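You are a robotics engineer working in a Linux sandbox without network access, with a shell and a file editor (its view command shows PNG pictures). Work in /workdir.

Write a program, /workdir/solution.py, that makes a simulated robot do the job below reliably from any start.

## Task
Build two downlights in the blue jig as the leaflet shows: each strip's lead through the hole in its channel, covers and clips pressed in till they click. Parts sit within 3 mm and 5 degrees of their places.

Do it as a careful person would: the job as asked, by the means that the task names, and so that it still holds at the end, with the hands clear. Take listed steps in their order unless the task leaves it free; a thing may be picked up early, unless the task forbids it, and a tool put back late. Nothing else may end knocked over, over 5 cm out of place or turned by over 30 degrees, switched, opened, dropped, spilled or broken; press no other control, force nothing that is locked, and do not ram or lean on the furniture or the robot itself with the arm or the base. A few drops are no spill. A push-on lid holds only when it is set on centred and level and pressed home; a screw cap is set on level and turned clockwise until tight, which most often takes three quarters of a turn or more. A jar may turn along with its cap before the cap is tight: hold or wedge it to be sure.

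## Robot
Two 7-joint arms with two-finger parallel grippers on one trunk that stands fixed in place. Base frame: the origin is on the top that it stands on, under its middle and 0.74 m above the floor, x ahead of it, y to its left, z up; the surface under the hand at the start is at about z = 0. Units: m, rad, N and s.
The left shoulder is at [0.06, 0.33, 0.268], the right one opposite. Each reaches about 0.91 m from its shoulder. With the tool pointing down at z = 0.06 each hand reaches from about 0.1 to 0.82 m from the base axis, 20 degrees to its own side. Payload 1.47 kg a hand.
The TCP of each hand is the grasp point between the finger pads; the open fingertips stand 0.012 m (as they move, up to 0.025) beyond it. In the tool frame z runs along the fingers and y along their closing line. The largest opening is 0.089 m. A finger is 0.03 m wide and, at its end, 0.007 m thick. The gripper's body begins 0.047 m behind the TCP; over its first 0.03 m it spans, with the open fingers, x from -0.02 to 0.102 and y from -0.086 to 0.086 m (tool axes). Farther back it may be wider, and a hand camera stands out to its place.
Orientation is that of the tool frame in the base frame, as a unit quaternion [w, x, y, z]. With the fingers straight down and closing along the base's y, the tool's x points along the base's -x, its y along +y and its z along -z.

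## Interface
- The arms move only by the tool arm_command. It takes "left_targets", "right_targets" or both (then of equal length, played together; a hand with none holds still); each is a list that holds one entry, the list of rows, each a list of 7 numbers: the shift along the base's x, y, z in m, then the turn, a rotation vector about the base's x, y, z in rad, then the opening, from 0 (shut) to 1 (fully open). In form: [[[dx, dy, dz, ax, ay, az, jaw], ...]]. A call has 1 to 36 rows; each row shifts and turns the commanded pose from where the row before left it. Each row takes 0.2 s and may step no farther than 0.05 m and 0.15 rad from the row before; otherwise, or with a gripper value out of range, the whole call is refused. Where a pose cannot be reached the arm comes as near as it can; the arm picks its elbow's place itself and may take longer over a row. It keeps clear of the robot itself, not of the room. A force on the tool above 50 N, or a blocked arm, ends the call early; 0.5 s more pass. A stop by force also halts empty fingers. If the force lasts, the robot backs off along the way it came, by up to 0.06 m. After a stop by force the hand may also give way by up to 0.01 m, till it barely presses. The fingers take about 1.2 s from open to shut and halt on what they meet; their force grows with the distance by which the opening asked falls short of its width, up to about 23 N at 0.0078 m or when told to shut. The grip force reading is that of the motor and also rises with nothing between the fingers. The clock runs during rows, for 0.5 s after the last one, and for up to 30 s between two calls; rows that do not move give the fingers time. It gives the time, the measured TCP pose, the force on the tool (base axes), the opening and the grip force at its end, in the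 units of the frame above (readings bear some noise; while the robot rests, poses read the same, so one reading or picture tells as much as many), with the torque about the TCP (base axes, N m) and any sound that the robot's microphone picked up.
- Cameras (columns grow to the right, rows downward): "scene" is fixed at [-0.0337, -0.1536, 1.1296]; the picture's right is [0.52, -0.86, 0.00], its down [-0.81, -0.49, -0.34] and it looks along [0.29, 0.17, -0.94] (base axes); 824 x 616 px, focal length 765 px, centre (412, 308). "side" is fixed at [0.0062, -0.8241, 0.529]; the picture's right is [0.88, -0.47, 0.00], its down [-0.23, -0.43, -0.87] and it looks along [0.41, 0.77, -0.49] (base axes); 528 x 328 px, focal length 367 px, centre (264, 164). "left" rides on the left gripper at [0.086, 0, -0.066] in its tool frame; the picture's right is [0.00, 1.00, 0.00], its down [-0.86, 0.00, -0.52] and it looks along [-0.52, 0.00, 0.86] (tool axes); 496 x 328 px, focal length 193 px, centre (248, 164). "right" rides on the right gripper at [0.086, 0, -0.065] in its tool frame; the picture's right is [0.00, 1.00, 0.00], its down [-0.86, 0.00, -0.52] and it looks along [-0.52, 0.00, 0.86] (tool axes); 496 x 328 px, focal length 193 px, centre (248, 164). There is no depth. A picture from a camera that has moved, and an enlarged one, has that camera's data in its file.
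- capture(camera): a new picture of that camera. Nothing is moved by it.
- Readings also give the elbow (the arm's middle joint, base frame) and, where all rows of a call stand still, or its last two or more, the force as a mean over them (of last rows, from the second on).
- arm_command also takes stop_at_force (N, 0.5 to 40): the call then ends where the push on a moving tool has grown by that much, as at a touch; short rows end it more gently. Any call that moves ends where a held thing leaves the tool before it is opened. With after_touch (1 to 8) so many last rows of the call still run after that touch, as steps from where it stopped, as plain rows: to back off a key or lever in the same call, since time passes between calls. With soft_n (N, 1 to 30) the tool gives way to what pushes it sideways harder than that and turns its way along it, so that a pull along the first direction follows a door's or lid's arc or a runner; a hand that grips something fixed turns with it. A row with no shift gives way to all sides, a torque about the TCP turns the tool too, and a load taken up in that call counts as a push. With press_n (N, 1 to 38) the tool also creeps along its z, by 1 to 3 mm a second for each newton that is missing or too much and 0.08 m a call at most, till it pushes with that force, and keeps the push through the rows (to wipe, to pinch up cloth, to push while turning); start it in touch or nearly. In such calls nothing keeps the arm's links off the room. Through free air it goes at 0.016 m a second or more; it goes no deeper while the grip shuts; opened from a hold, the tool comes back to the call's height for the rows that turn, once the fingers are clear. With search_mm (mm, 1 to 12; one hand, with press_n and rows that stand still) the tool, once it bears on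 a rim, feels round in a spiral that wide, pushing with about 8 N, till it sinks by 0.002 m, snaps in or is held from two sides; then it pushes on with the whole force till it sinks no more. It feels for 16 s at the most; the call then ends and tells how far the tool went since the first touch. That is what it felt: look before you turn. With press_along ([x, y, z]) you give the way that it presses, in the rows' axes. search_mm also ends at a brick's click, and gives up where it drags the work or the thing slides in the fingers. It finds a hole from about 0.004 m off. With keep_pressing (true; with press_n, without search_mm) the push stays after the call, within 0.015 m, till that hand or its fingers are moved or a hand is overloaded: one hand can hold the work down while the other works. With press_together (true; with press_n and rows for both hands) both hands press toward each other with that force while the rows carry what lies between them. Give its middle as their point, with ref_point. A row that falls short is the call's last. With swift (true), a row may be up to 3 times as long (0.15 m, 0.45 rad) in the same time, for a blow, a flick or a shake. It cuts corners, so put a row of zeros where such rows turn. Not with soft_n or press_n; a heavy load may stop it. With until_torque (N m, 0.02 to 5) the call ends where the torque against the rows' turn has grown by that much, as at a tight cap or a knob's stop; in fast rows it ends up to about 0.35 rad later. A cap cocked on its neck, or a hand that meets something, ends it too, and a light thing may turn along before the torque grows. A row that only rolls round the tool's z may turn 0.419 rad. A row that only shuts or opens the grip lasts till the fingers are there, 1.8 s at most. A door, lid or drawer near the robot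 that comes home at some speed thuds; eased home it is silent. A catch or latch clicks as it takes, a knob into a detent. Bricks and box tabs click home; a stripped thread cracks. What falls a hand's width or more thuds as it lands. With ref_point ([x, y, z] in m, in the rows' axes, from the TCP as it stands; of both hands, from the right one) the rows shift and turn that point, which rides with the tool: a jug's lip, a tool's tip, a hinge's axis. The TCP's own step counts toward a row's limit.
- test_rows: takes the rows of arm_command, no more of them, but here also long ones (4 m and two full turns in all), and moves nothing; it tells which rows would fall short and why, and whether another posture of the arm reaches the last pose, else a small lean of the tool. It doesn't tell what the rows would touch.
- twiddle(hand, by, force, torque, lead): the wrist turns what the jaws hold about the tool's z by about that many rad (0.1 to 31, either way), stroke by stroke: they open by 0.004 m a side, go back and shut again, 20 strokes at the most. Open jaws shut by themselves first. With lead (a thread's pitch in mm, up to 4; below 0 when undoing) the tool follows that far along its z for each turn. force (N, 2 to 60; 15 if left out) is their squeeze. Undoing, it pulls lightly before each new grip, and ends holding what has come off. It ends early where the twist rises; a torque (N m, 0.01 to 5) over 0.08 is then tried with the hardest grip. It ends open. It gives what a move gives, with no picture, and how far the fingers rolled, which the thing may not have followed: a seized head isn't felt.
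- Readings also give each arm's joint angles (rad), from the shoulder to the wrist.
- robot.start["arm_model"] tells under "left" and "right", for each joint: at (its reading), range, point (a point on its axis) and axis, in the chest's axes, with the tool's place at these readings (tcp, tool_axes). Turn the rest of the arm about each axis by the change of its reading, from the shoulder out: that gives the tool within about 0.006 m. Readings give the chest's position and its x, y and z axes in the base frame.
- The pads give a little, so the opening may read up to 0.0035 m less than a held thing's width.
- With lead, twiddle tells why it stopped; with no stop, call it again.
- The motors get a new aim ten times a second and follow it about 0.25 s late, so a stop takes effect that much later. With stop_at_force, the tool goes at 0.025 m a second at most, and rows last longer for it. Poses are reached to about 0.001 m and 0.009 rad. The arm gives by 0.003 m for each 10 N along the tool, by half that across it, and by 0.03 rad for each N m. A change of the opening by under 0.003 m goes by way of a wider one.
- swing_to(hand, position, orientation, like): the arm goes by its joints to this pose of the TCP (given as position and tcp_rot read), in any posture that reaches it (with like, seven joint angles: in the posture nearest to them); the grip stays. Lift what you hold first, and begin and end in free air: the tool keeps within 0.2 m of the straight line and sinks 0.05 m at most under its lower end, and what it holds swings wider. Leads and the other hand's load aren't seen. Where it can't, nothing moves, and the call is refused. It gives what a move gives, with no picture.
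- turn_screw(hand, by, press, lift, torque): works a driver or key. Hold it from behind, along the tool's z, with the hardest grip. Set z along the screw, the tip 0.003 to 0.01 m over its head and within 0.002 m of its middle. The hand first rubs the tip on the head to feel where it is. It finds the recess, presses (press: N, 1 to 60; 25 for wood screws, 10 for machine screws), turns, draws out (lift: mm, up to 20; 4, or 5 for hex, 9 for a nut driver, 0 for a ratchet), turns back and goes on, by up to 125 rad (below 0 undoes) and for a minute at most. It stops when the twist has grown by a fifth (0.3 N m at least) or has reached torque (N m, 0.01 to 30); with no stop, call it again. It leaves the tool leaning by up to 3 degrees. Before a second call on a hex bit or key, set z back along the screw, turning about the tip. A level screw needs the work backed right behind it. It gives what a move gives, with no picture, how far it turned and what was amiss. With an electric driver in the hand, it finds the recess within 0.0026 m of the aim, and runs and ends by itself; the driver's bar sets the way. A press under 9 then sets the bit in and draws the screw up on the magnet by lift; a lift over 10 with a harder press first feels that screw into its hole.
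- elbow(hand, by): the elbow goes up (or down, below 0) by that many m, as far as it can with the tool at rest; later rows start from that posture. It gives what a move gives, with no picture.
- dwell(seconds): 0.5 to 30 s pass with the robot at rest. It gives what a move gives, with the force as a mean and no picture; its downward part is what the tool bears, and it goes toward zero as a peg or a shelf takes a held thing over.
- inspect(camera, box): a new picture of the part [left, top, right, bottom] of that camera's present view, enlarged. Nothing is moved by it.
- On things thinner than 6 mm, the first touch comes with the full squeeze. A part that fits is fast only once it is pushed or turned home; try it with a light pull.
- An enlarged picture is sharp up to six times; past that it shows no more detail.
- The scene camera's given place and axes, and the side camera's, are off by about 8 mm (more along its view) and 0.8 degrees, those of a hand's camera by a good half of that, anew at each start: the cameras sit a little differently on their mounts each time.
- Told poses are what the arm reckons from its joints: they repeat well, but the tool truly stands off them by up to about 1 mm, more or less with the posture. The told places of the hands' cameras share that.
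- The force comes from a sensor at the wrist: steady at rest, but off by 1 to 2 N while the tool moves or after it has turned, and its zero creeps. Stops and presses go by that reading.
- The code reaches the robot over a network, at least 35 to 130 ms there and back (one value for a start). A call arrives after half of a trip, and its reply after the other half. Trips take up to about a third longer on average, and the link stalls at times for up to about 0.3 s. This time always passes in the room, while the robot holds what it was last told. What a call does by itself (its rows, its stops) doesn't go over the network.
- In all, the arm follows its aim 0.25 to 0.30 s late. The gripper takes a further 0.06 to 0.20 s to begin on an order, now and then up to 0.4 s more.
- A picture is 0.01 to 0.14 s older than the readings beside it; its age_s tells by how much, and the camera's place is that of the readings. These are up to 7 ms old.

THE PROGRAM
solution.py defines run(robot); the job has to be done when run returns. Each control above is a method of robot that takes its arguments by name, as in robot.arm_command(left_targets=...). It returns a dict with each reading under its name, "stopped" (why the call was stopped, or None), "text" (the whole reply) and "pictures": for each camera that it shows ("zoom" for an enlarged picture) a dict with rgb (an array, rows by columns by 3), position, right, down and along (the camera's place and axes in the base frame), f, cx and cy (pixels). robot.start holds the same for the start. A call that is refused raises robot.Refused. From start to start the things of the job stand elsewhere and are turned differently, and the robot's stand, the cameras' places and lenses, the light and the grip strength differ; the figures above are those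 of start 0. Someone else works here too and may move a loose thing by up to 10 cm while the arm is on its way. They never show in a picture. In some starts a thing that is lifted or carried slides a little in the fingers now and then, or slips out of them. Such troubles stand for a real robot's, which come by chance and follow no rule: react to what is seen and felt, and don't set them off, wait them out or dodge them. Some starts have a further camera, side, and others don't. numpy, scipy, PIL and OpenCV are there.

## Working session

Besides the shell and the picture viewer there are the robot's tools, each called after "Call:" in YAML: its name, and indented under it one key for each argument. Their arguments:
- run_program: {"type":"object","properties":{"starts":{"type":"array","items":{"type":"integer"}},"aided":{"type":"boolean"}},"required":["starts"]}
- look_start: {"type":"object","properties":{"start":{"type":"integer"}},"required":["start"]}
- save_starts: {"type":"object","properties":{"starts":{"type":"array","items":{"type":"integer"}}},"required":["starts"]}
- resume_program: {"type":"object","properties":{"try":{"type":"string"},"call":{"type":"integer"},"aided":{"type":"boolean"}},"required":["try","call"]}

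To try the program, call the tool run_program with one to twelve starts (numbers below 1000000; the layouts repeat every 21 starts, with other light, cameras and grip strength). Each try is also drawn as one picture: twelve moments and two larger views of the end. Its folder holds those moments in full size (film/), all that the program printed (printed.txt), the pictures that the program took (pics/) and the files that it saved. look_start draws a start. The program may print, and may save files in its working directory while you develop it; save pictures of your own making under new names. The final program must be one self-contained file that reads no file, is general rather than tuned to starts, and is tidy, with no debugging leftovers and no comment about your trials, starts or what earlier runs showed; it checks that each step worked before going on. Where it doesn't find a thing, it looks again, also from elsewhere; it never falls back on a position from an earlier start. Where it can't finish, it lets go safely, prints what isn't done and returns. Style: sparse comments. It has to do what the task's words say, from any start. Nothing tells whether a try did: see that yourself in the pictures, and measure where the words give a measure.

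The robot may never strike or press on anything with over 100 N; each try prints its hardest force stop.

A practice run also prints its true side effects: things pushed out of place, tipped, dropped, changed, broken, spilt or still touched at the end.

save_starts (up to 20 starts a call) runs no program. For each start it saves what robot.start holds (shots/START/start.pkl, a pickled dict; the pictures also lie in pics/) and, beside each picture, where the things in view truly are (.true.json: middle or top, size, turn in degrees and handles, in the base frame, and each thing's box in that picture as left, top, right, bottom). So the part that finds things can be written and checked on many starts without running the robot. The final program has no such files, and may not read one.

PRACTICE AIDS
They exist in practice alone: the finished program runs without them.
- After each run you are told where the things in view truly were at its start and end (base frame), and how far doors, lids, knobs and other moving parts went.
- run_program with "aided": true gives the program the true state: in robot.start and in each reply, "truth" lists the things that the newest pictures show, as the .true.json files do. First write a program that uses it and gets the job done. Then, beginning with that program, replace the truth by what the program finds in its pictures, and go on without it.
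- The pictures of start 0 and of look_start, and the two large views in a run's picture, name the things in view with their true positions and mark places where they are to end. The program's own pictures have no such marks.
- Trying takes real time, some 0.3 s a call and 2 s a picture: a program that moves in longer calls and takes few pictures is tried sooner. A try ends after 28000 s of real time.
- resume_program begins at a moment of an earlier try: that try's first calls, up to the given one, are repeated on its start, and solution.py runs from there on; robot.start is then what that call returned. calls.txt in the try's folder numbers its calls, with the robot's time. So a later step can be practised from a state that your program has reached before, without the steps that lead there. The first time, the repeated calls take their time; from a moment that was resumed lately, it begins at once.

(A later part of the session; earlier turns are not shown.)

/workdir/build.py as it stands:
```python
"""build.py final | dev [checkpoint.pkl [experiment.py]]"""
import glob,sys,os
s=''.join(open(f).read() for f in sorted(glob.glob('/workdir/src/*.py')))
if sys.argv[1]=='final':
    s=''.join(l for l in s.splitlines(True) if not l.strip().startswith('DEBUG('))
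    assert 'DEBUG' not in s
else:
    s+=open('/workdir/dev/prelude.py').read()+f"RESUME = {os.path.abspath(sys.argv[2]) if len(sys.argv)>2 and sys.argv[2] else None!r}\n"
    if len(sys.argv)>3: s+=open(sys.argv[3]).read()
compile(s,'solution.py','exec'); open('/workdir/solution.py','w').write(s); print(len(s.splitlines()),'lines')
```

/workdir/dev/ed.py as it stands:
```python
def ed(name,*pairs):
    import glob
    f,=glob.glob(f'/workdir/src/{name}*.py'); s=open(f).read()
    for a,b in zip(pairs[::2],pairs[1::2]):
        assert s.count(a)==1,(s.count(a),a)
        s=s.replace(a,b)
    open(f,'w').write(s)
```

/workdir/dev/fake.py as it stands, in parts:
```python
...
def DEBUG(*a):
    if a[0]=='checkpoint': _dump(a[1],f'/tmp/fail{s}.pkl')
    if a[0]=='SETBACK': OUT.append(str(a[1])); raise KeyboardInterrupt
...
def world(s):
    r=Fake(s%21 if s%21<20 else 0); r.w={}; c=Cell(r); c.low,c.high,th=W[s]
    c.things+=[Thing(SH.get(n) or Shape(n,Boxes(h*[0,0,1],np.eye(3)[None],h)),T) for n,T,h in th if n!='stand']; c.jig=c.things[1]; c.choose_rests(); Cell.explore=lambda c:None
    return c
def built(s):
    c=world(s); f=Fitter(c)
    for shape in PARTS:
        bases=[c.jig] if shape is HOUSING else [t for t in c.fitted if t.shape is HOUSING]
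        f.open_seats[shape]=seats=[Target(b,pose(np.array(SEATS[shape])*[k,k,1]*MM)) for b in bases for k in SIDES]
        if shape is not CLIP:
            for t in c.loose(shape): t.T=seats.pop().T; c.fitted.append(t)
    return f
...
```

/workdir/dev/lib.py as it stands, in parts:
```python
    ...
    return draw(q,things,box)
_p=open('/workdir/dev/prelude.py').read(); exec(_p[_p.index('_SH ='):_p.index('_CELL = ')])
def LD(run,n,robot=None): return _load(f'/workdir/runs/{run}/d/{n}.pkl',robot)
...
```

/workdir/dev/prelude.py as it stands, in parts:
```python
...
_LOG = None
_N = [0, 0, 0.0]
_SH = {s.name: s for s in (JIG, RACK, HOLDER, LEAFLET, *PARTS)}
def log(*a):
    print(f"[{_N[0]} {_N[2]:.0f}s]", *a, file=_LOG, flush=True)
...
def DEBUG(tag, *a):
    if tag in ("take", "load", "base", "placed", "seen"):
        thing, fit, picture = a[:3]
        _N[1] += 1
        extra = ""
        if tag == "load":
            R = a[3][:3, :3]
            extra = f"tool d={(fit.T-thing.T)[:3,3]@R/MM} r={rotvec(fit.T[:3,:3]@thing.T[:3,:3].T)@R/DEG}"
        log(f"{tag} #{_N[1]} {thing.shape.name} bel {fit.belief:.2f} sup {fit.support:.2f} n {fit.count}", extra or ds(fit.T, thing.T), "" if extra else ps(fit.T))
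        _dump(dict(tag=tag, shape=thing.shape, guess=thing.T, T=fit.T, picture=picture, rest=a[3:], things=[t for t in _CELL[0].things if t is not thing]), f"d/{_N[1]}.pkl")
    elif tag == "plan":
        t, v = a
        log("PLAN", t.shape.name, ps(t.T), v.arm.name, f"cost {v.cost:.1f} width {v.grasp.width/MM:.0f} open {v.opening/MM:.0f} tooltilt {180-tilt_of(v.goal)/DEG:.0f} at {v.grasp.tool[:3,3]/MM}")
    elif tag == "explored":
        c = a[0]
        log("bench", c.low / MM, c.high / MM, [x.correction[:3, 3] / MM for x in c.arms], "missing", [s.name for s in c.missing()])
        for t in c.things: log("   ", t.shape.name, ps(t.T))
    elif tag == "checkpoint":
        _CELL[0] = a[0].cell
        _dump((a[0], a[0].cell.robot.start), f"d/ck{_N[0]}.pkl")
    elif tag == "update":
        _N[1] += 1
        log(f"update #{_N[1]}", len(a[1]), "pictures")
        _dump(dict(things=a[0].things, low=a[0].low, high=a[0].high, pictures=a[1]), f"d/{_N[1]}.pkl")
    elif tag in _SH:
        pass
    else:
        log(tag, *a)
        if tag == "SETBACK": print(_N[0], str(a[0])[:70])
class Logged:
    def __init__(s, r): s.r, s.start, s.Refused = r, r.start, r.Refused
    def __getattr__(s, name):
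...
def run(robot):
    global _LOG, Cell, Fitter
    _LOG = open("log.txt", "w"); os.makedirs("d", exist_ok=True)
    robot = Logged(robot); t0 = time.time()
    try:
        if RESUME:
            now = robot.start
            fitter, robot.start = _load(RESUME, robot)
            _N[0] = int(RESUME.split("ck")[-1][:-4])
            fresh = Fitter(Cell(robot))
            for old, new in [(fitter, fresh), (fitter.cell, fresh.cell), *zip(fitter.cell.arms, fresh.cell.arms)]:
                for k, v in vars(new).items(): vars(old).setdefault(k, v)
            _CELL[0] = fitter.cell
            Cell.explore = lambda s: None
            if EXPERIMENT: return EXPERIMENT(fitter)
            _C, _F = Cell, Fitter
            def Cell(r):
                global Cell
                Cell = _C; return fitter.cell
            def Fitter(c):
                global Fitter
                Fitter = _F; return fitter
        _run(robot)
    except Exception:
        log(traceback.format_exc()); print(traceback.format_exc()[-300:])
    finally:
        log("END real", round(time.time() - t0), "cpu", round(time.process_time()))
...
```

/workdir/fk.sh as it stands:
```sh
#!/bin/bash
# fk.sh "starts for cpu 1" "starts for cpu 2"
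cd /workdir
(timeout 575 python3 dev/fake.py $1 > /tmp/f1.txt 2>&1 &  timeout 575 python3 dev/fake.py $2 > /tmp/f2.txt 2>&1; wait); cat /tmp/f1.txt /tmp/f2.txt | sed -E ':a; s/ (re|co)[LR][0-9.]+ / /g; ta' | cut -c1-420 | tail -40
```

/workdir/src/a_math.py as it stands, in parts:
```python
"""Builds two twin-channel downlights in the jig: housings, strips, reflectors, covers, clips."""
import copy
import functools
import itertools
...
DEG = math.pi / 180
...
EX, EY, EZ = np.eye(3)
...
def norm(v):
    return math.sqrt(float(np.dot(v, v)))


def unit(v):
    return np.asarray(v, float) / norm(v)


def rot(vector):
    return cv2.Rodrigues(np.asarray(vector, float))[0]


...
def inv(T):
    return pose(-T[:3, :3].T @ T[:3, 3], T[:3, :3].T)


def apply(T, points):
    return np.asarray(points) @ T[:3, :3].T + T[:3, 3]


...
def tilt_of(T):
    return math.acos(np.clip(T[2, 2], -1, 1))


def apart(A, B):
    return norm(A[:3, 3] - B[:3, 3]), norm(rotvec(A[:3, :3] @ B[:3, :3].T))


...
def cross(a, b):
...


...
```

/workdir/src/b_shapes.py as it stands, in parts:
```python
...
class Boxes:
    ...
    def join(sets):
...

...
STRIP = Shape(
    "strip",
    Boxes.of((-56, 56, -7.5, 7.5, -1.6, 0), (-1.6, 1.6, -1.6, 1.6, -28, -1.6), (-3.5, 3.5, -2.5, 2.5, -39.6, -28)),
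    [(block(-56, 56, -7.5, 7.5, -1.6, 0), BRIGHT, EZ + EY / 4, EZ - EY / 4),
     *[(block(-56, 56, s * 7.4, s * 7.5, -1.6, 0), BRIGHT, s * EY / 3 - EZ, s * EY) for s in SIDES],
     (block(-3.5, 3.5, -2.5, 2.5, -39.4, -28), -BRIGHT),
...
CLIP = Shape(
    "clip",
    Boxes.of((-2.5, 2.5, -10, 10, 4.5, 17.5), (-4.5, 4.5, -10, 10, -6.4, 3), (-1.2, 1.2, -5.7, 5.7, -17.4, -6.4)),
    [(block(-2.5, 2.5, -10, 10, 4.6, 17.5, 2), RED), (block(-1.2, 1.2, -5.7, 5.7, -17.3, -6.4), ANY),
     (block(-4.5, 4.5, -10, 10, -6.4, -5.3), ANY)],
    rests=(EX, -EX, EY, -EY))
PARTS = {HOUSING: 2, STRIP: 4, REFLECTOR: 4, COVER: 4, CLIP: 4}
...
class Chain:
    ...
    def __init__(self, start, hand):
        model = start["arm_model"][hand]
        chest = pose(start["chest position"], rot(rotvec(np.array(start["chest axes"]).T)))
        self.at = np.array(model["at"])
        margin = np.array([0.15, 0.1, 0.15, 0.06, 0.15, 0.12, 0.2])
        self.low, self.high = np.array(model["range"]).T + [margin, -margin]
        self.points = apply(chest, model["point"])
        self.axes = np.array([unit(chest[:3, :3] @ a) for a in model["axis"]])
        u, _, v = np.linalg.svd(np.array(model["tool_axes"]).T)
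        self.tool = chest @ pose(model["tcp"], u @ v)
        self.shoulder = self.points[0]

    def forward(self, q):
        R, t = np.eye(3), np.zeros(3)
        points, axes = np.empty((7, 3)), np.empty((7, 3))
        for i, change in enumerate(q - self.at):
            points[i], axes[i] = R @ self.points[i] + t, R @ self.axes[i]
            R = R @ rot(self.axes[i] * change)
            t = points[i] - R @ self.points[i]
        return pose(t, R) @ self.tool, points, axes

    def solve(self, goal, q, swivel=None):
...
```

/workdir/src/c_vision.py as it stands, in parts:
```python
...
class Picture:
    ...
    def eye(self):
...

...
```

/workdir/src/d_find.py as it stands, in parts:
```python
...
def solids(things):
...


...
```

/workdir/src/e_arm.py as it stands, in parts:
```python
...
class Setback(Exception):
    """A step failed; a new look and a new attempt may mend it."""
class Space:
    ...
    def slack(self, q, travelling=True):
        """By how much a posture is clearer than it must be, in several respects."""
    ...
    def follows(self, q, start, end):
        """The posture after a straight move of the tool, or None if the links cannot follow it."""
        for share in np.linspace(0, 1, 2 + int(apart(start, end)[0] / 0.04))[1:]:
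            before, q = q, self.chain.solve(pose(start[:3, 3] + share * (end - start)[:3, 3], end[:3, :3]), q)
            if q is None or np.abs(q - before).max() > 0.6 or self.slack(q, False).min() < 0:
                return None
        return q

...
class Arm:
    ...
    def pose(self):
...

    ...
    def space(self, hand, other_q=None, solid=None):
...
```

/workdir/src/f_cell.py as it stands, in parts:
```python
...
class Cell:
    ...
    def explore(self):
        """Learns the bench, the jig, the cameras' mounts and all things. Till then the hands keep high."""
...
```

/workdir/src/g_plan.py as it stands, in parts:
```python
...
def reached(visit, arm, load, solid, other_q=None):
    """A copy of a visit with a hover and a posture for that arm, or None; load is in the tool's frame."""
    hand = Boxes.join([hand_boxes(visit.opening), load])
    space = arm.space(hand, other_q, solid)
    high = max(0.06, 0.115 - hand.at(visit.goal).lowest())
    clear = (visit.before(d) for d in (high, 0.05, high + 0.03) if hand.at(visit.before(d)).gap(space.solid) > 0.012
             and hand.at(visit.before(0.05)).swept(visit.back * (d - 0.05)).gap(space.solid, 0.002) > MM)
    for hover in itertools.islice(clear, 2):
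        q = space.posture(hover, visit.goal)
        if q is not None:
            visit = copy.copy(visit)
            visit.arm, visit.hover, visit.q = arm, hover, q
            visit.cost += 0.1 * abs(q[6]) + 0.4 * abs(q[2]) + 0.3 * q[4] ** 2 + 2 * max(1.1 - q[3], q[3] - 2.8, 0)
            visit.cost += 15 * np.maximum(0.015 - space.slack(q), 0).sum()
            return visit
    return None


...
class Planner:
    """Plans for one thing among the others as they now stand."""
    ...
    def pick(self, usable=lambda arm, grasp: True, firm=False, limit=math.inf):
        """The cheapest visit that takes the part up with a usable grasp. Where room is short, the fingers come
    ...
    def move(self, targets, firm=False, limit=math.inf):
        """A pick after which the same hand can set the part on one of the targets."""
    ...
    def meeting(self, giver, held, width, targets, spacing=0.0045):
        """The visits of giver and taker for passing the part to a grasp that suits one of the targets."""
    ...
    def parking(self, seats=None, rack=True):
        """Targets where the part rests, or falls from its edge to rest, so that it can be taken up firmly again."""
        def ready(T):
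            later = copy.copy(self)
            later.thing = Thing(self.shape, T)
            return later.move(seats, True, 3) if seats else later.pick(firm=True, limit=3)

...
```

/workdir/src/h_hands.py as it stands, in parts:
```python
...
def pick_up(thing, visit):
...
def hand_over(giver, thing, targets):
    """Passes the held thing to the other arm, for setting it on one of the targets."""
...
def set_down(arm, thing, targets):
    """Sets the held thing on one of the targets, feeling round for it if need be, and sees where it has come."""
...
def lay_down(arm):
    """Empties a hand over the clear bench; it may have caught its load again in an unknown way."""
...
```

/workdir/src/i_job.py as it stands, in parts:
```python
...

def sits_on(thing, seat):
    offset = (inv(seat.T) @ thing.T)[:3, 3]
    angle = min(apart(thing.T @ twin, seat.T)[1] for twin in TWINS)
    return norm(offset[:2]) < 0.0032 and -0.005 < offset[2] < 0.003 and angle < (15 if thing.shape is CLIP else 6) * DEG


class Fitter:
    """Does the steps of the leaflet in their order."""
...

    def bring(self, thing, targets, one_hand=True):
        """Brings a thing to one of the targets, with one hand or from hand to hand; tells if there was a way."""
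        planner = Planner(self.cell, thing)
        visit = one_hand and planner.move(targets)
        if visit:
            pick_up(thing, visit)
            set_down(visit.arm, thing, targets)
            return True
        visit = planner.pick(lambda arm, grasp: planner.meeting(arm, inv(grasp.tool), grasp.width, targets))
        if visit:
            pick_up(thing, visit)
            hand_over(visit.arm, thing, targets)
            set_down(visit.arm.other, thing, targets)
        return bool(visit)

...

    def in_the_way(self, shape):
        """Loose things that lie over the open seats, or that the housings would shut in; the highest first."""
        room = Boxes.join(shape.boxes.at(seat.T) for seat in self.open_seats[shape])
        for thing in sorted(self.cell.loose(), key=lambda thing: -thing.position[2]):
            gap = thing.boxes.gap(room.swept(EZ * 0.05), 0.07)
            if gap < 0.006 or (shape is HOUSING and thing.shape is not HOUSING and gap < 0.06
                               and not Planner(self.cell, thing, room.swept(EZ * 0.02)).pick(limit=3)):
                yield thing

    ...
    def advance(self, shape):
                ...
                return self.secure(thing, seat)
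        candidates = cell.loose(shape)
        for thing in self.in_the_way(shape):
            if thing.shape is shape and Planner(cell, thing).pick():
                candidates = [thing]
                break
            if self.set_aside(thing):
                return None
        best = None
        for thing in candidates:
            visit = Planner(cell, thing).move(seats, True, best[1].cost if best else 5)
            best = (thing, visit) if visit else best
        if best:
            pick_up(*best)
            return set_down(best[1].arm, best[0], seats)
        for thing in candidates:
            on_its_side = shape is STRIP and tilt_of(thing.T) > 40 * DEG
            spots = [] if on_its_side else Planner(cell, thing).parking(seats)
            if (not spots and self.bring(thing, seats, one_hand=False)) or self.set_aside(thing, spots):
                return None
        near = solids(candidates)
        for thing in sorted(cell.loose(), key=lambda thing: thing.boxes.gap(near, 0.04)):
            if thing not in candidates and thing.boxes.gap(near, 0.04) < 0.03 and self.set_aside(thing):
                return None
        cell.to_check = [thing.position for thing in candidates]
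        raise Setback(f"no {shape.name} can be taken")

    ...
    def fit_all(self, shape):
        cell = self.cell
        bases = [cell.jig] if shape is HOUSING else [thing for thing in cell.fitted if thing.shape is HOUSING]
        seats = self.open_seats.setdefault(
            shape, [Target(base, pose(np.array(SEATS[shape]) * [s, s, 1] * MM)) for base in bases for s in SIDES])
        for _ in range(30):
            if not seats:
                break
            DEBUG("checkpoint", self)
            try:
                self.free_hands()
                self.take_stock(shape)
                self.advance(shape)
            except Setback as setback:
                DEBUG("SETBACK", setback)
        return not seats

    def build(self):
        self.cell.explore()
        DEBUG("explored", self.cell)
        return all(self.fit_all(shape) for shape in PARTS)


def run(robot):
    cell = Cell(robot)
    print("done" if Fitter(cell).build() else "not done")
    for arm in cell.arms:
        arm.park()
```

```bash
cd /workdir && python3 - <<'E'
exec(open('/workdir/dev/ed.py').read())
ed('g_',"""            visit.cost += 15 * np.maximum(0.015 - space.slack(q), 0).sum()
""","""            visit.cost += np.interp(space.slack(q), (-0.05, -0.005, 0, 0.015), (4, 2, 0.3, 0)).sum()
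""")
s=open('/workdir/src/i_job.py').read()
a=s.index("    def bring("); b=s.index("    def in_the_way")
s=s[:a]+'''    def carry(self, thing, targets, firm=False, limit=math.inf):
        """Brings a thing to one of the targets with one hand; tells whether there was a way."""
        visit = Planner(self.cell, thing).move(targets, firm, limit)
        if visit:
            pick_up(thing, visit)
            set_down(visit.arm, thing, targets)
        return bool(visit)

    def pass_on(self, thing, targets):
        """Brings a thing to one of the targets from hand to hand; tells whether there was a way."""
        planner = Planner(self.cell, thing)
        visit = planner.pick(lambda arm, grasp: planner.meeting(arm, inv(grasp.tool), grasp.width, targets),
                             limit=3 if thing.shape is CLIP else 9)
        if visit:
            pick_up(thing, visit)
            hand_over(visit.arm, thing, targets)
            set_down(visit.arm.other, thing, targets)
        return bool(visit)

    def set_aside(self, thing, spots=()):
        """Moves a thing to where it rests the right way up with room round it, or else just into the clear."""
        planner = Planner(self.cell, thing)
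        visit = planner.pick()
        if visit:
            spots = spots or planner.parking()
            if not (self.carry(thing, spots, limit=visit.cost + DETOUR) or self.pass_on(thing, spots)):
                pick_up(thing, visit)
                lay_down(visit.arm)
        return bool(visit)

    def forward(self, thing, ease):
        """Brings a thing to an open seat, or to where it can be gripped for that; ease is its cheapest pick's cost."""
        seats = self.open_seats[thing.shape]
        if self.carry(thing, seats, True, ease + DETOUR):
            return True
        on_its_side = thing.shape is STRIP and tilt_of(thing.T) > 40 * DEG
        spots = [] if on_its_side else Planner(self.cell, thing).parking(seats)
        return (not spots and self.pass_on(thing, seats)) or self.set_aside(thing, spots)

'''+s[b:]
a=s.index("        best = None\n"); b=s.index("        near = solids(candidates)")
s=s[:a]+'''        ease = {thing: visit.cost for thing in candidates for visit in [Planner(cell, thing).pick()] if visit}
        if any(self.forward(thing, ease[thing]) for thing in sorted(ease, key=ease.get)):
            return None
'''+s[b:]
s=s.replace('''def sits_on(''','''DETOUR = 2.5


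def sits_on(''')
open('/workdir/src/i_job.py','w').write(s)
E
./fk.sh "21 23 25 26 27 28" "30 32 33 36 37 38"
```

```text
0 148 s 89 stR0.0>aside stL4.0w2 stR0.8>aside clR1.2>aside clL2.0w20>aside hoL0.1 hoL0.5 stL0.0 stR0.0 stL0.2 stL3.1w15>aside stL0.0 clR0.4 clR1.0 clL1.1w20>aside clL0.6 clL6.9w35>aside clL1.7w20 clR0.7
2 68 s 73 stL0.0>aside clR7.1w35>aside clR1.7w20>aside hoL0.0 hoR0.1 stL0.0 stL0.0 stL0.1 stL0.1 clL0.4 clR0.5 clR1.1w20>aside clR0.4 clL2.5w20 clR1.1
4 75 s 63 stR0.0>aside clL1.9w20>aside hoL0.0 hoL0.1 stL0.0 stL0.0 stL0.1 stL0.8 clL0.7 clL1.2w20>aside clL0.4 clL3.0w20>aside clR0.5 clR5.2w35>aside clL0.7
5 77 s 77 stL0.1>aside clL7.5w35>aside hoL0.1 hoL0.6 stL0.0 stL0.0 stL0.0 stL4.0w7 stR0.9 clL0.4 clR1.1w20>aside clR0.3 clL1.3w20>aside clL0.4 clL2.0w20>aside clL0.5
6 118 s 73 stR0.0>aside clL2.5w20>aside hoL0.1 hoL0.8 stL0.0 stR0.0 stL0.0 stL2.6 clR0.4 clR1.2w20>aside clL0.5 clL2.7w20>aside clR0.4 clR3.2w9>aside clR1.8w20 clL0.7
9 116 s 73 stL0.0>aside clR1.8w20>aside hoL0.1 hoL0.5 stL0.0 stL0.1 stL1.2 stL4.0w7 stR0.9 clR0.4 clL1.1w20>aside clL0.4 clL1.6 clL2.0w20>aside clL1.7w20 clR0.7
11 149 s 77 stL0.2>aside stL3.5w2 stR1.0>aside hoL0.2 hoL0.9 stL0.0 stL0.0 stL0.9 stL1.6 clL1.2w20>aside clL0.4 clR1.3>aside clL0.4 clL1.6w20>aside clL0.5 clR2.1w20>aside clR1.8w20 clL1.0
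12 109 s 73 stR0.1>aside stR0.1>aside clR3.2w35>aside hoL0.6 hoL0.7 stL0.0 stR0.0 stR0.1 stL0.1 clR0.3 clR1.0w20>aside clR0.3 clL1.2w20>aside clR0.3 clL7.4w35>aside clL1.9w20 clR1.0
15 111 s 70 stR0.1>aside stL5.8w2 stR0.5>aside clR2.2>aside hoL0.0 hoL0.3 stR0.0 stL0.1 stL0.1 stR2.5 clR0.3 clR1.1w20>aside clL0.3 clL1.4 clL2.0w20>aside clL0.4
```

```bash
cd /workdir && python3 - <<'E'
s=open('/workdir/src/i_job.py').read()
a=s.index("    def build(self)")
s=s[:a]+'''    def build(self):
        self.cell.explore()
        DEBUG("explored", self.cell)
        for shape in PARTS:
            if not self.fit_all(shape):
                raise Setback(f"a {shape.name} could not be fitted")

    def leave(self):
        """Lets go of everything and takes the hands clear."""
        for step in 2 * [self.free_hands, *(arm.park for arm in self.cell.arms)]:
            with contextlib.suppress(Setback, self.cell.robot.Refused):
                step()

    def undone(self):
        counts = {shape: count - sum(t.shape is shape for t in self.cell.fitted) for shape, count in PARTS.items()}
        return [f"{count} x {shape.name}" for shape, count in counts.items() if count]


def run(robot):
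    fitter = Fitter(Cell(robot))
    try:
        fitter.build()
    except (Setback, robot.Refused) as trouble:
        print(f"Stopped: {trouble}.")
    finally:
        fitter.leave()
        print(f"Not fitted: {', '.join(fitter.undone())}." if fitter.undone() else "Both downlights are built.")
'''
s=s.replace("except Setback as setback:\n                DEBUG(\"SETBACK\", setback)","except (Setback, cell.robot.Refused) as setback:\n                print(f\"Trying again: {setback}.\")\n                DEBUG(\"SETBACK\", setback)")
open('/workdir/src/i_job.py','w').write(s)
exec(open('/workdir/dev/ed.py').read())
ed('a_',"import copy\n","import contextlib\nimport copy\n")
p=open('/workdir/dev/prelude.py').read()
p=p.replace("""        if tag == "SETBACK": print(_N[0], str(a[0])[:70])""","""        if tag == "SETBACK":
            _N[3] += 1
            if _N[3] >= MAX_SETBACKS: raise RuntimeError("enough setbacks")""").replace("_N = [0, 0, 0.0]","_N = [0, 0, 0.0, 0]\nMAX_SETBACKS = 7").replace("print(traceback.format_exc()[-300:])","print(traceback.format_exc()[-90:])")
open('/workdir/dev/prelude.py','w').write(p)
E
cat > /tmp/p.py <<'E'
import cProfile,pstats
exec(open('/workdir/dev/fake.py').read().split("if __name__")[0])
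s=33; OUT=[]; c=world(s)
cProfile.run('Fitter(c).build()','/tmp/prof')
pstats.Stats('/tmp/prof').sort_stats('cumtime').print_stats(32)
E
python3 /tmp/p.py | cut -c1-130 | tail -38
```

```text
   Ordered by: cumulative time
   List reduced from 301 to 32 due to restriction <32>

   ncalls  tottime  percall  cumtime  percall filename:lineno(function)
        1    0.000    0.000  140.382  140.382 {built-in method builtins.exec}
        1    0.000    0.000  140.382  140.382 <string>:1(<module>)
        1    0.000    0.000  140.382  140.382 /workdir/src/i_job.py:147(build)
        5    0.001    0.000  140.382   28.076 /workdir/src/i_job.py:129(fit_all)
       42    0.046    0.001  140.033    3.334 /workdir/src/i_job.py:83(advance)
      291    0.905    0.003  136.601    0.469 /workdir/src/g_plan.py:167(pick)
  626/318    0.268    0.000  132.783    0.418 /workdir/src/g_plan.py:106(cheapest)
   223056    0.248    0.000  131.674    0.001 /workdir/src/g_plan.py:194(work_out)
   437/70    0.001    0.000  104.015    1.486 {built-in method builtins.any}
       42    0.000    0.000  104.014    2.477 /workdir/src/i_job.py:97(<genexpr>)
       21    0.000    0.000  104.014    4.953 /workdir/src/i_job.py:51(forward)
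     4779    0.110    0.000   93.173    0.019 /workdir/src/g_plan.py:88(reached)
     7110    0.092    0.000   81.159    0.011 /workdir/src/e_arm.py:37(posture)
        8    0.007    0.001   76.672    9.584 /workdir/src/g_plan.py:276(parking)
      392    0.001    0.000   76.506    0.195 /workdir/src/g_plan.py:292(<genexpr>)
      196    0.006    0.000   76.504    0.390 /workdir/src/g_plan.py:278(ready)
      163    0.021    0.000   69.746    0.428 /workdir/src/g_plan.py:212(move)
    69084    9.229    0.000   60.393    0.001 /workdir/src/b_shapes.py:270(solve)
    27256    0.330    0.000   47.249    0.002 /workdir/src/b_shapes.py:295(postures)
   396926   22.793    0.000   43.018    0.000 /workdir/src/b_shapes.py:261(forward)
   248561   14.458    0.000   34.045    0.000 /workdir/src/b_shapes.py:58(gap)
    28295    0.483    0.000   33.818    0.001 /workdir/src/e_arm.py:29(follows)
   111549    2.076    0.000   25.676    0.000 /workdir/src/g_plan.py:177(way_in)
        6    0.009    0.001   23.574    3.929 /workdir/src/i_job.py:40(set_aside)
  2963364    1.579    0.000   18.943    0.000 /workdir/src/a_math.py:29(rot)
    43792    1.607    0.000   18.477    0.000 /workdir/src/e_arm.py:16(slack)
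  2963997   16.860    0.000   16.860    0.000 {Rodrigues}
        2    0.006    0.003   16.815    8.408 /workdir/src/i_job.py:29(pass_on)
  2214090   15.589    0.000   15.589    0.000 {method 'reduce' of 'numpy.ufunc' objects}
       27    0.000    0.000   12.428    0.460 /workdir/src/i_job.py:21(carry)
       77    0.006    0.000   12.338    0.160 /workdir/src/g_plan.py:216(meeting)
       76    0.001    0.000   12.306    0.162 /workdir/src/i_job.py:32(<lambda>)
```

```bash
cd /workdir && python3 - <<'E'
exec(open('/workdir/dev/ed.py').read())
ed('b_',"""        R, t = np.eye(3), np.zeros(3)
        points, axes = np.empty((7, 3)), np.empty((7, 3))
        for i, change in enumerate(q - self.at):
            points[i], axes[i] = R @ self.points[i] + t, R @ self.axes[i]
            R = R @ rot(self.axes[i] * change)
            t = points[i] - R @ self.points[i]
        return pose(t, R) @ self.tool, points, axes
""","""        \"\"\"The tool's pose, and a point on each joint's axis and its direction.\"\"\"
        change = (q - self.at)[:, None, None]
        links = np.eye(4) + np.sin(change) * self.twists + (1 - np.cos(change)) * (self.twists @ self.twists)
        for span in (1, 2, 4):
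            links[span:] = links[:-span] @ links[span:]
        lines = links[:, :3] @ self.lines
        return links[6] @ self.tool, lines[..., 0], lines[..., 1]
""",
"""        self.points = apply(chest, model["point"])
        self.axes = np.array([unit(chest[:3, :3] @ a) for a in model["axis"]])
""","""        points = apply(chest, model["point"])
        self.axes = np.array([unit(chest[:3, :3] @ a) for a in model["axis"]])
        self.lines = np.array([[[*point, 1], [*axis, 0]] for point, axis in zip(points, self.axes)]).transpose(0, 2, 1)
        self.twists = np.zeros((7, 4, 4))
        for twist, point, axis in zip(self.twists, points, self.axes):
            twist[:3] = cross(axis, np.array([EX, EY, EZ, -point])).T
""","self.shoulder = self.points[0]","self.shoulder = points[0]")
ed('g_',"later.move(seats, True, 3) if seats else later.pick(firm=True, limit=3)","later.move(seats, True, 1.5) if seats else later.pick(firm=True, limit=1.5)")
ed('e_',"""        for share in np.linspace(0, 1, 2 + int(apart(start, end)[0] / 0.04))[1:]:""","""        for share in np.linspace(0, 1, 2 + int(norm((end - start)[:3, 3]) / 0.05))[1:]:""")
E
python3 /tmp/p.py | cut -c1-130 | tail -36 | head -24; python3 build.py dev
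```

```text
   ncalls  tottime  percall  cumtime  percall filename:lineno(function)
        1    0.000    0.000   98.658   98.658 {built-in method builtins.exec}
        1    0.000    0.000   98.658   98.658 <string>:1(<module>)
        1    0.000    0.000   98.658   98.658 /workdir/src/i_job.py:147(build)
        5    0.001    0.000   98.658   19.732 /workdir/src/i_job.py:129(fit_all)
       42    0.043    0.001   98.291    2.340 /workdir/src/i_job.py:83(advance)
      299    0.908    0.003   95.529    0.319 /workdir/src/g_plan.py:167(pick)
  634/326    0.223    0.000   91.508    0.281 /workdir/src/g_plan.py:106(cheapest)
   186181    0.209    0.000   90.637    0.000 /workdir/src/g_plan.py:194(work_out)
   437/70    0.001    0.000   68.495    0.978 {built-in method builtins.any}
       42    0.000    0.000   68.495    1.631 /workdir/src/i_job.py:97(<genexpr>)
       21    0.000    0.000   68.494    3.262 /workdir/src/i_job.py:51(forward)
     4854    0.095    0.000   55.448    0.011 /workdir/src/g_plan.py:88(reached)
        8    0.006    0.001   46.062    5.758 /workdir/src/g_plan.py:276(parking)
      408    0.001    0.000   45.892    0.112 /workdir/src/g_plan.py:292(<genexpr>)
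      204    0.006    0.000   45.891    0.225 /workdir/src/g_plan.py:278(ready)
     7250    0.074    0.000   44.367    0.006 /workdir/src/e_arm.py:37(posture)
      163    0.019    0.000   41.716    0.256 /workdir/src/g_plan.py:212(move)
   233052   13.452    0.000   31.804    0.000 /workdir/src/b_shapes.py:58(gap)
    70044    8.770    0.000   30.941    0.000 /workdir/src/b_shapes.py:274(solve)
    27817    0.282    0.000   24.003    0.001 /workdir/src/b_shapes.py:299(postures)
    93095    1.843    0.000   23.127    0.000 /workdir/src/g_plan.py:177(way_in)
    28734    0.439    0.000   20.290    0.001 /workdir/src/e_arm.py:29(follows)
2122 lines
```

Call:
run_program:
  starts: [21,23,26,28,30,33]

```text
start 21: the program ran to its end; ended at 773 s after 750 calls; force stops 0; side effects: none; picture: runs/012_start21/film.png
truly, at the start (base frame, m): downlight housing middle [0.257, 0.404, 0.024], turned -1.0 degrees; wired led strip middle [0.508, 0.367, 0.02], turned 89.0 degrees; channel reflector middle [0.182, -0.139, 0.011], turned -120.0 degrees; wired led strip middle [0.491, 0.582, 0.02], turned 121.0 degrees; channel reflector middle [0.465, -0.321, 0.011], turned -55.0 degrees; downlight housing middle [0.231, 0.598, 0.024], turned -179.0 degrees; wired led strip middle [0.357, 0.133, 0.03], turned -141.0 degrees; channel reflector middle [0.279, -0.193, 0.011], turned -101.0 degrees; wired led strip middle [0.309, 0.233, 0.024], turned 5.0 degrees; channel reflector middle [0.198, -0.383, 0.011], turned -74.0 degrees; channel cover middle [0.39, -0.065, 0.007], turned -1.0 degrees; spring clip middle [0.275, -0.086, 0.005], turned -111.0 degrees; channel cover middle [0.388, -0.163, 0.007], turned -22.0 degrees; spring clip middle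 [0.378, 0.054, 0.008], turned -168.0 degrees; channel cover middle [0.061, -0.193, 0.007], turned -84.0 degrees; spring clip middle [0.371, 0.013, 0.011], turned -171.0 degrees
truly, at the end (base frame, m): downlight housing middle [0.257, 0.404, 0.024], turned -1.0 degrees; wired led strip middle [0.508, 0.367, 0.02], turned 89.0 degrees; channel reflector middle [0.182, -0.139, 0.011], turned -120.0 degrees; wired led strip middle [0.491, 0.582, 0.02], turned 121.0 degrees; channel reflector middle [0.465, -0.321, 0.011], turned -55.0 degrees; downlight housing middle [0.231, 0.598, 0.024], turned -179.0 degrees; wired led strip middle [0.281, -0.562, 0.02], turned 90.0 degrees; channel reflector middle [0.279, -0.193, 0.011], turned -101.0 degrees; wired led strip middle [0.404, 0.525, 0.026], turned 1.0 degrees; channel reflector middle [0.198, -0.383, 0.011], turned -74.0 degrees; channel cover middle [0.39, -0.065, 0.007], turned -1.0 degrees; spring clip middle [0.275, -0.086, 0.005], turned -111.0 degrees; channel cover middle [0.388, -0.163, 0.007], turned -22.0 degrees; spring clip middle [0.378, 0.054, 0.008], turned -168.0 degrees; channel cover middle [0.061, -0.193, 0.007], turned -84.0 degrees; spring clip middle [0.473, -0.447, 0.005], turned -130.0 degrees
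Trying again: the strip did not go home.
Trying again: the fingers have no room at the clip.
Trying again: no way to set the clip down.
Trying again: the clip is not where it was seen.
Trying again: the clip is not where it was seen.
Trying again: the fingers have no room at the clip.
Trying again: the fingers have no room at the clip.
Not fitted: 2 x housing, 4 x strip, 4 x reflector, 4 x cover, 4 x clip.
                      ^^^^^^^^^^^^^^^^^^^^^^^^^^^^^^^^^^^^^
RuntimeError: enough setbacks

start 23: the program ran to its end; ended at 898 s after 638 calls; force stops 0; side effects: none; picture: runs/012_start23/film.png
truly, at the start (base frame, m): downlight housing middle [0.267, 0.263, 0.024], turned -2.0 degrees; wired led strip middle [0.587, 0.294, 0.02], turned -103.0 degrees; channel reflector middle [0.126, -0.054, 0.011], turned 125.0 degrees; wired led strip middle [0.49, 0.329, 0.034], turned 0.0 degrees; channel reflector middle [0.211, -0.183, 0.011], turned 13.0 degrees; downlight housing middle [0.316, 0.471, 0.024], turned -133.0 degrees; wired led strip middle [0.526, 0.459, 0.02], turned -84.0 degrees; channel reflector middle [0.325, -0.292, 0.011], turned -38.0 degrees; wired led strip middle [0.345, 0.115, 0.03], turned -65.0 degrees; channel reflector middle [0.437, -0.461, 0.011], turned -149.0 degrees; channel cover middle [0.439, -0.153, 0.007], turned -2.0 degrees; spring clip middle [0.434, -0.059, 0.005], turned 178.0 degrees; channel cover middle [0.181, -0.4, 0.007], turned 175.0 degrees; spring clip middle [0.309, -0.204, 0.005], turned -173.0 degrees; channel cover middle [0.465, -0.256, 0.007], turned 107.0 degrees; spring clip middle [0.422, 0.062, 0.011], turned -174.0 degrees
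truly, at the end (base frame, m): downlight housing middle [0.331, -0.044, 0.054], turned 0.0 degrees; wired led strip middle [0.33, -0.07, 0.036], turned 180.0 degrees; channel reflector middle [0.124, -0.054, 0.011], turned 125.0 degrees; wired led strip middle [0.33, 0.111, 0.036], turned 0.0 degrees; channel reflector middle [0.331, -0.071, 0.067], turned 0.0 degrees; downlight housing middle [0.33, 0.084, 0.054], turned 180.0 degrees; wired led strip middle [0.331, -0.019, 0.036], turned -180.0 degrees; channel reflector middle [0.331, -0.018, 0.067], turned 0.0 degrees; wired led strip middle [0.331, 0.059, 0.036], turned 0.0 degrees; channel reflector middle [0.372, 0.02, 0.021], turned -179.0 degrees; channel cover middle [0.439, -0.153, 0.007], turned -2.0 degrees; spring clip middle [0.341, -0.414, 0.005], turned 45.0 degrees; channel cover middle [0.181, -0.4, 0.007], turned 175.0 degrees; spring clip middle [0.309, -0.204, 0.005], turned -173.0 degrees; channel cover middle [0.465, -0.256, 0.007], turned 107.0 degrees; spring clip middle [0.38, -0.236, 0.005], turned -34.0 degrees
Trying again: the strip did not go home.
Trying again: the fingers did not shut on the clip.
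Trying again: the clip is not seen where it was set down.
Trying again: the reflector slipped out of its grip.
Trying again: the left arm found no way.
Trying again: the left arm found no way.
Trying again: the left arm found no way.
Not fitted: 2 x reflector, 4 x cover, 4 x clip.
                      ^^^^^^^^^^^^^^^^^^^^^^^^^^^^^^^^^^^^^
RuntimeError: enough setbacks

start 26: the program ran to its end; ended at 1190 s after 860 calls; force stops 0; side effects: none; picture: runs/012_start26/film.png
truly, at the start (base frame, m): downlight housing middle [0.301, 0.396, 0.024], turned 1.0 degrees; wired led strip middle [0.478, 0.52, 0.034], turned 7.0 degrees; channel reflector middle [0.106, -0.047, 0.011], turned 115.0 degrees; wired led strip middle [0.519, 0.602, 0.02], turned -149.0 degrees; channel reflector middle [0.246, -0.055, 0.011], turned -32.0 degrees; downlight housing middle [0.074, 0.531, 0.024], turned 33.0 degrees; wired led strip middle [0.328, 0.28, 0.03], turned -161.0 degrees; channel reflector middle [0.27, -0.163, 0.011], turned -36.0 degrees; wired led strip middle [0.5, 0.385, 0.013], turned 98.0 degrees; channel reflector middle [0.271, -0.314, 0.011], turned 39.0 degrees; channel cover middle [0.441, -0.024, 0.007], turned -3.0 degrees; spring clip middle [0.516, 0.192, 0.005], turned 0.0 degrees; channel cover middle [0.452, -0.088, 0.007], turned -4.0 degrees; spring clip middle [0.123, 0.101, 0.005], turned -94.0 degrees; channel cover middle [0.437, -0.161, 0.007], turned -1.0 degrees; spring clip middle [0.465, 0.026, 0.005], turned -174.0 degrees
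truly, at the end (base frame, m): downlight housing middle [0.331, 0.235, 0.054], turned 0.0 degrees; wired led strip middle [0.33, 0.132, 0.036], turned 0.0 degrees; channel reflector middle [0.33, 0.132, 0.067], turned -180.0 degrees; wired led strip middle [0.33, 0.209, 0.036], turned 180.0 degrees; channel reflector middle [0.331, 0.261, 0.067], turned 0.0 degrees; downlight housing middle [0.33, 0.106, 0.054], turned 0.0 degrees; wired led strip middle [0.331, 0.261, 0.036], turned 180.0 degrees; channel reflector middle [0.33, 0.209, 0.067], turned 0.0 degrees; wired led strip middle [0.329, 0.079, 0.036], turned -180.0 degrees; channel reflector middle [0.329, 0.08, 0.067], turned 0.0 degrees; channel cover middle [0.331, 0.261, 0.079], turned 0.0 degrees; spring clip middle [0.412, 0.106, 0.057], turned 1.0 degrees; channel cover middle [0.33, 0.132, 0.079], turned 0.0 degrees; spring clip middle [0.413, 0.235, 0.057], turned -180.0 degrees; channel cover middle [0.33, 0.08, 0.079], turned 0.0 degrees; spring clip middle [0.248, 0.106, 0.057], turned 0.0 degrees
Trying again: the left arm found no way.
Trying again: the left arm found no way.
Trying again: the strip is not where it was seen.
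Trying again: the clip slipped out of its grip.
Trying again: the clip slipped out of its grip.
Trying again: the fingers have no room at the clip.
Trying again: the clip is not where it was seen.
Not fitted: 1 x clip.
                      ^^^^^^^^^^^^^^^^^^^^^^^^^^^^^^^^^^^^^
RuntimeError: enough setbacks

start 28: the program ran to its end; ended at 1212 s after 913 calls; force stops 0; side effects: none; picture: runs/012_start28/film.png
truly, at the start (base frame, m): downlight housing middle [0.304, 0.294, 0.024], turned 19.0 degrees; wired led strip middle [0.473, 0.22, 0.02], turned -97.0 degrees; channel reflector middle [0.155, -0.083, 0.011], turned 93.0 degrees; wired led strip middle [0.437, 0.048, 0.005], turned 92.0 degrees; channel reflector middle [0.26, -0.294, 0.011], turned 129.0 degrees; downlight housing middle [0.319, 0.473, 0.024], turned -180.0 degrees; wired led strip middle [0.493, 0.341, 0.034], turned 1.0 degrees; channel reflector middle [0.143, -0.455, 0.011], turned -14.0 degrees; wired led strip middle [0.501, 0.483, 0.02], turned -162.0 degrees; channel reflector middle [0.392, -0.324, 0.011], turned -156.0 degrees; channel cover middle [0.326, -0.148, 0.007], turned 174.0 degrees; spring clip middle [0.439, -0.178, 0.005], turned -17.0 degrees; channel cover middle [0.378, -0.459, 0.007], turned 93.0 degrees; spring clip middle [0.146, 0.129, 0.005], turned 30.0 degrees; channel cover middle [0.546, -0.332, 0.007], turned 87.0 degrees; spring clip middle [0.427, -0.046, 0.008], turned -180.0 degrees
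truly, at the end (base frame, m): downlight housing middle [0.33, -0.046, 0.054], turned 0.0 degrees; wired led strip middle [0.33, -0.072, 0.036], turned 0.0 degrees; channel reflector middle [0.331, -0.072, 0.067], turned 0.0 degrees; wired led strip middle [0.331, -0.02, 0.036], turned 0.0 degrees; channel reflector middle [0.331, -0.019, 0.067], turned 0.0 degrees; downlight housing middle [0.329, 0.085, 0.054], turned 180.0 degrees; wired led strip middle [0.329, 0.111, 0.036], turned 1.0 degrees; channel reflector middle [0.33, 0.111, 0.067], turned 0.0 degrees; wired led strip middle [0.33, 0.058, 0.036], turned -180.0 degrees; channel reflector middle [0.33, 0.058, 0.067], turned -180.0 degrees; channel cover middle [0.329, 0.059, 0.079], turned 180.0 degrees; spring clip middle [0.436, -0.164, 0.005], turned 85.0 degrees; channel cover middle [0.33, -0.02, 0.079], turned 180.0 degrees; spring clip middle [0.146, 0.129, 0.005], turned 30.0 degrees; channel cover middle [0.329, 0.111, 0.079], turned 0.0 degrees; spring clip middle [0.481, -0.093, 0.005], turned -45.0 degrees
Trying again: the fingers have no room at the clip.
Trying again: the clip is not where it was seen.
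Trying again: the fingers did not shut on the clip.
Trying again: the fingers have no room at the clip.
Trying again: the strip is not where it was seen.
Trying again: the clip is not where it was seen.
Trying again: the right arm found no way.
Not fitted: 3 x clip.
                      ^^^^^^^^^^^^^^^^^^^^^^^^^^^^^^^^^^^^^
RuntimeError: enough setbacks

start 30: the program ran to its end; ended at 635 s after 513 calls; force stops 0; side effects: none; picture: runs/012_start30/film.png
truly, at the start (base frame, m): downlight housing middle [0.266, 0.347, 0.024], turned -4.0 degrees; wired led strip middle [0.502, 0.541, 0.02], turned 109.0 degrees; channel reflector middle [0.096, 0.12, 0.011], turned -149.0 degrees; wired led strip middle [0.443, 0.552, 0.02], turned 87.0 degrees; channel reflector middle [0.185, -0.059, 0.011], turned -1.0 degrees; downlight housing middle [0.23, 0.523, 0.024], turned 172.0 degrees; wired led strip middle [0.442, 0.331, 0.013], turned 82.0 degrees; channel reflector middle [0.159, -0.188, 0.011], turned -96.0 degrees; wired led strip middle [0.283, 0.138, 0.03], turned 115.0 degrees; channel reflector middle [0.263, -0.18, 0.011], turned 171.0 degrees; channel cover middle [0.404, -0.066, 0.007], turned 7.0 degrees; spring clip middle [0.142, 0.392, 0.005], turned -85.0 degrees; channel cover middle [0.378, -0.393, 0.007], turned -13.0 degrees; spring clip middle [0.201, 0.111, 0.015], turned -172.0 degrees; channel cover middle [0.21, -0.373, 0.007], turned -25.0 degrees; spring clip middle [0.342, -0.013, 0.014], turned 90.0 degrees
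truly, at the end (base frame, m): downlight housing middle [0.28, 0.055, 0.054], turned 0.0 degrees; wired led strip middle [0.281, 0.211, 0.036], turned 1.0 degrees; channel reflector middle [0.096, 0.12, 0.011], turned -149.0 degrees; wired led strip middle [0.281, 0.081, 0.036], turned 0.0 degrees; channel reflector middle [0.185, -0.059, 0.011], turned -1.0 degrees; downlight housing middle [0.28, 0.185, 0.054], turned -180.0 degrees; wired led strip middle [0.442, 0.331, 0.013], turned 82.0 degrees; channel reflector middle [0.159, -0.188, 0.011], turned -96.0 degrees; wired led strip middle [0.281, 0.159, 0.036], turned 180.0 degrees; channel reflector middle [0.263, -0.18, 0.011], turned 171.0 degrees; channel cover middle [0.404, -0.066, 0.007], turned 7.0 degrees; channel cover middle [0.378, -0.393, 0.007], turned -13.0 degrees; spring clip middle [0.34, -0.288, 0.005], turned -90.0 degrees; channel cover middle [0.21, -0.373, 0.007], turned -25.0 degrees; spring clip middle [0.342, -0.013, 0.014], turned 90.0 degrees; channel cover middle [0.439, -0.264, 0.007], turned 131.0 degrees
Trying again: the strip slipped out of its grip.
Trying again: the fingers have no room at the clip.
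Trying again: the clip is not where it was seen.
Trying again: the clip is not seen where it was set down.
Trying again: the fingers have no room at the strip.
Trying again: the fingers have no room at the strip.
Trying again: the fingers have no room at the strip.
Not fitted: 1 x strip, 4 x reflector, 4 x cover, 4 x clip.
                      ^^^^^^^^^^^^^^^^^^^^^^^^^^^^^^^^^^^^^
RuntimeError: enough setbacks

start 33: the program ran to its end; ended at 965 s after 740 calls; force stops 0; side effects: none; picture: runs/012_start33/film.png
truly, at the start (base frame, m): downlight housing middle [0.201, 0.168, 0.025], turned 132.0 degrees; wired led strip middle [0.495, 0.091, 0.02], turned 79.0 degrees; channel reflector middle [0.122, -0.038, 0.011], turned -135.0 degrees; wired led strip middle [0.408, 0.083, 0.03], turned -95.0 degrees; channel reflector middle [0.207, -0.265, 0.011], turned 7.0 degrees; downlight housing middle [0.249, 0.423, 0.024], turned 127.0 degrees; wired led strip middle [0.38, -0.016, 0.03], turned 8.0 degrees; channel reflector middle [0.264, -0.367, 0.011], turned 32.0 degrees; wired led strip middle [0.519, 0.411, 0.02], turned 78.0 degrees; channel reflector middle [0.069, -0.43, 0.011], turned -13.0 degrees; channel cover middle [0.453, -0.219, 0.007], turned 0.0 degrees; spring clip middle [0.464, -0.162, 0.005], turned 19.0 degrees; channel cover middle [0.485, -0.43, 0.007], turned 168.0 degrees; spring clip middle [0.609, 0.16, 0.005], turned 169.0 degrees; channel cover middle [0.42, -0.322, 0.007], turned 129.0 degrees; spring clip middle [0.358, -0.187, 0.005], turned -96.0 degrees
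truly, at the end (base frame, m): downlight housing middle [0.331, -0.096, 0.054], turned -180.0 degrees; wired led strip middle [0.331, -0.122, 0.036], turned 0.0 degrees; channel reflector middle [0.122, -0.038, 0.011], turned -135.0 degrees; wired led strip middle [0.239, -0.028, 0.01], turned -161.0 degrees; channel reflector middle [0.207, -0.265, 0.011], turned 7.0 degrees; downlight housing middle [0.33, 0.035, 0.054], turned 0.0 degrees; wired led strip middle [0.33, 0.009, 0.036], turned 0.0 degrees; channel reflector middle [0.264, -0.367, 0.011], turned 32.0 degrees; wired led strip middle [0.33, 0.06, 0.036], turned 0.0 degrees; channel reflector middle [0.069, -0.43, 0.011], turned -13.0 degrees; channel cover middle [0.453, -0.219, 0.007], turned 0.0 degrees; spring clip middle [0.464, -0.162, 0.005], turned 19.0 degrees; channel cover middle [0.485, -0.43, 0.007], turned 168.0 degrees; spring clip middle [0.609, 0.16, 0.005], turned 169.0 degrees; channel cover middle [0.42, -0.322, 0.007], turned 129.0 degrees; spring clip middle [0.358, -0.187, 0.005], turned -96.0 degrees
Trying again: the strip did not go home.
Trying again: the strip did not go home.
Trying again: the housing is not where it was seen.
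Trying again: the strip slipped out of its grip.
Trying again: the left arm found no way.
Trying again: the left arm found no way.
Trying again: the left arm found no way.
Not fitted: 1 x strip, 4 x reflector, 4 x cover, 4 x clip.
                      ^^^^^^^^^^^^^^^^^^^^^^^^^^^^^^^^^^^^^
RuntimeError: enough setbacks
```

```bash
cd /workdir
cat > lg.sh <<'E'
#!/bin/bash
# lg.sh run [from to] : without range, only plans and setbacks
f=/workdir/runs/$1/log.txt
if [ -z "$2" ]; then grep -E 'PLAN|SETBACK|HEARD.*thud|REFUSED|END|missing' $f | sed -E 's/ +/ /g; s/ at \[.*//; s/ open [0-9]+//' | cut -c1-130
else awk -v a=$2 -v b=$3 '{n=substr($1,2)+0} n>=a && n<=b' $f | sed -E "s/ +/ /g; s/'stop_at_force': /F/; s/'rows': //; s/ the force on the tool changed by as much as//; s/ \. arm_c//; s/[{}']//g" | if [ -z "$4" ]; then sed -E 's/ q=.*//'; else cat; fi | cut -c1-170; fi
E
chmod +x lg.sh; ./lg.sh 012_start21; grep -h END runs/012*/log.txt
```

```text
[115 124s] bench [ -99.8 -601.5] [688. 728.] [array([ 2.2, 1. , -0.4]), array([-0.2, 1.7, 0.4])] missing []
[115 124s] PLAN strip [356.5 132.9 49.6] yaw 39.5 tilt 0.0 right cost 0.0 width 15 tooltilt 0
[144 172s] PLAN strip [305.6 216.6 34.9] yaw 5.0 tilt 55.1 left cost 6.4 width 15 tooltilt 41
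[168 214s] SETBACK the strip did not go home
[265 308s] PLAN clip [370. 12.7 10.6] yaw -173.0 tilt 60.6 right cost 1.6 width 20 tooltilt 33
[270 324s] SETBACK the fingers have no room at the clip
[354 384s] PLAN clip [370.5 13.3 11. ] yaw -173.6 tilt 60.3 right cost 2.4 width 20 tooltilt 33
[365 410s] SETBACK no way to set the clip down
[461 503s] PLAN clip [377.6 54. 7.9] yaw 3.2 tilt 109.9 left cost 2.0 width 20 tooltilt 30
[467 518s] SETBACK the clip is not where it was seen
[555 586s] PLAN clip [378.6 52.9 10.5] yaw 119.6 tilt 114.4 right cost 5.4 width 9 tooltilt 34
[559 601s] SETBACK the clip is not where it was seen
[645 664s] PLAN clip [377.7 54.1 8. ] yaw 176.5 tilt 109.8 right cost 2.3 width 20 tooltilt 20
[649 675s] SETBACK the fingers have no room at the clip
[742 752s] PLAN clip [377.9 53.8 8.1] yaw 170.2 tilt 109.3 left cost 2.7 width 20 tooltilt 42
[748 768s] SETBACK the fingers have no room at the clip
 DEBUG("SETBACK", setback)
 if _N[3] >= MAX_SETBACKS: raise RuntimeError("enough setbacks")
[750 773s] END real 1049 cpu 59
[750 773s] END real 1049 cpu 59
[638 898s] END real 1151 cpu 57
[854 1190s] END real 1550 cpu 127
[907 1212s] END real 1513 cpu 70
[513 635s] END real 844 cpu 34
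[728 965s] END real 1247 cpu 28
```

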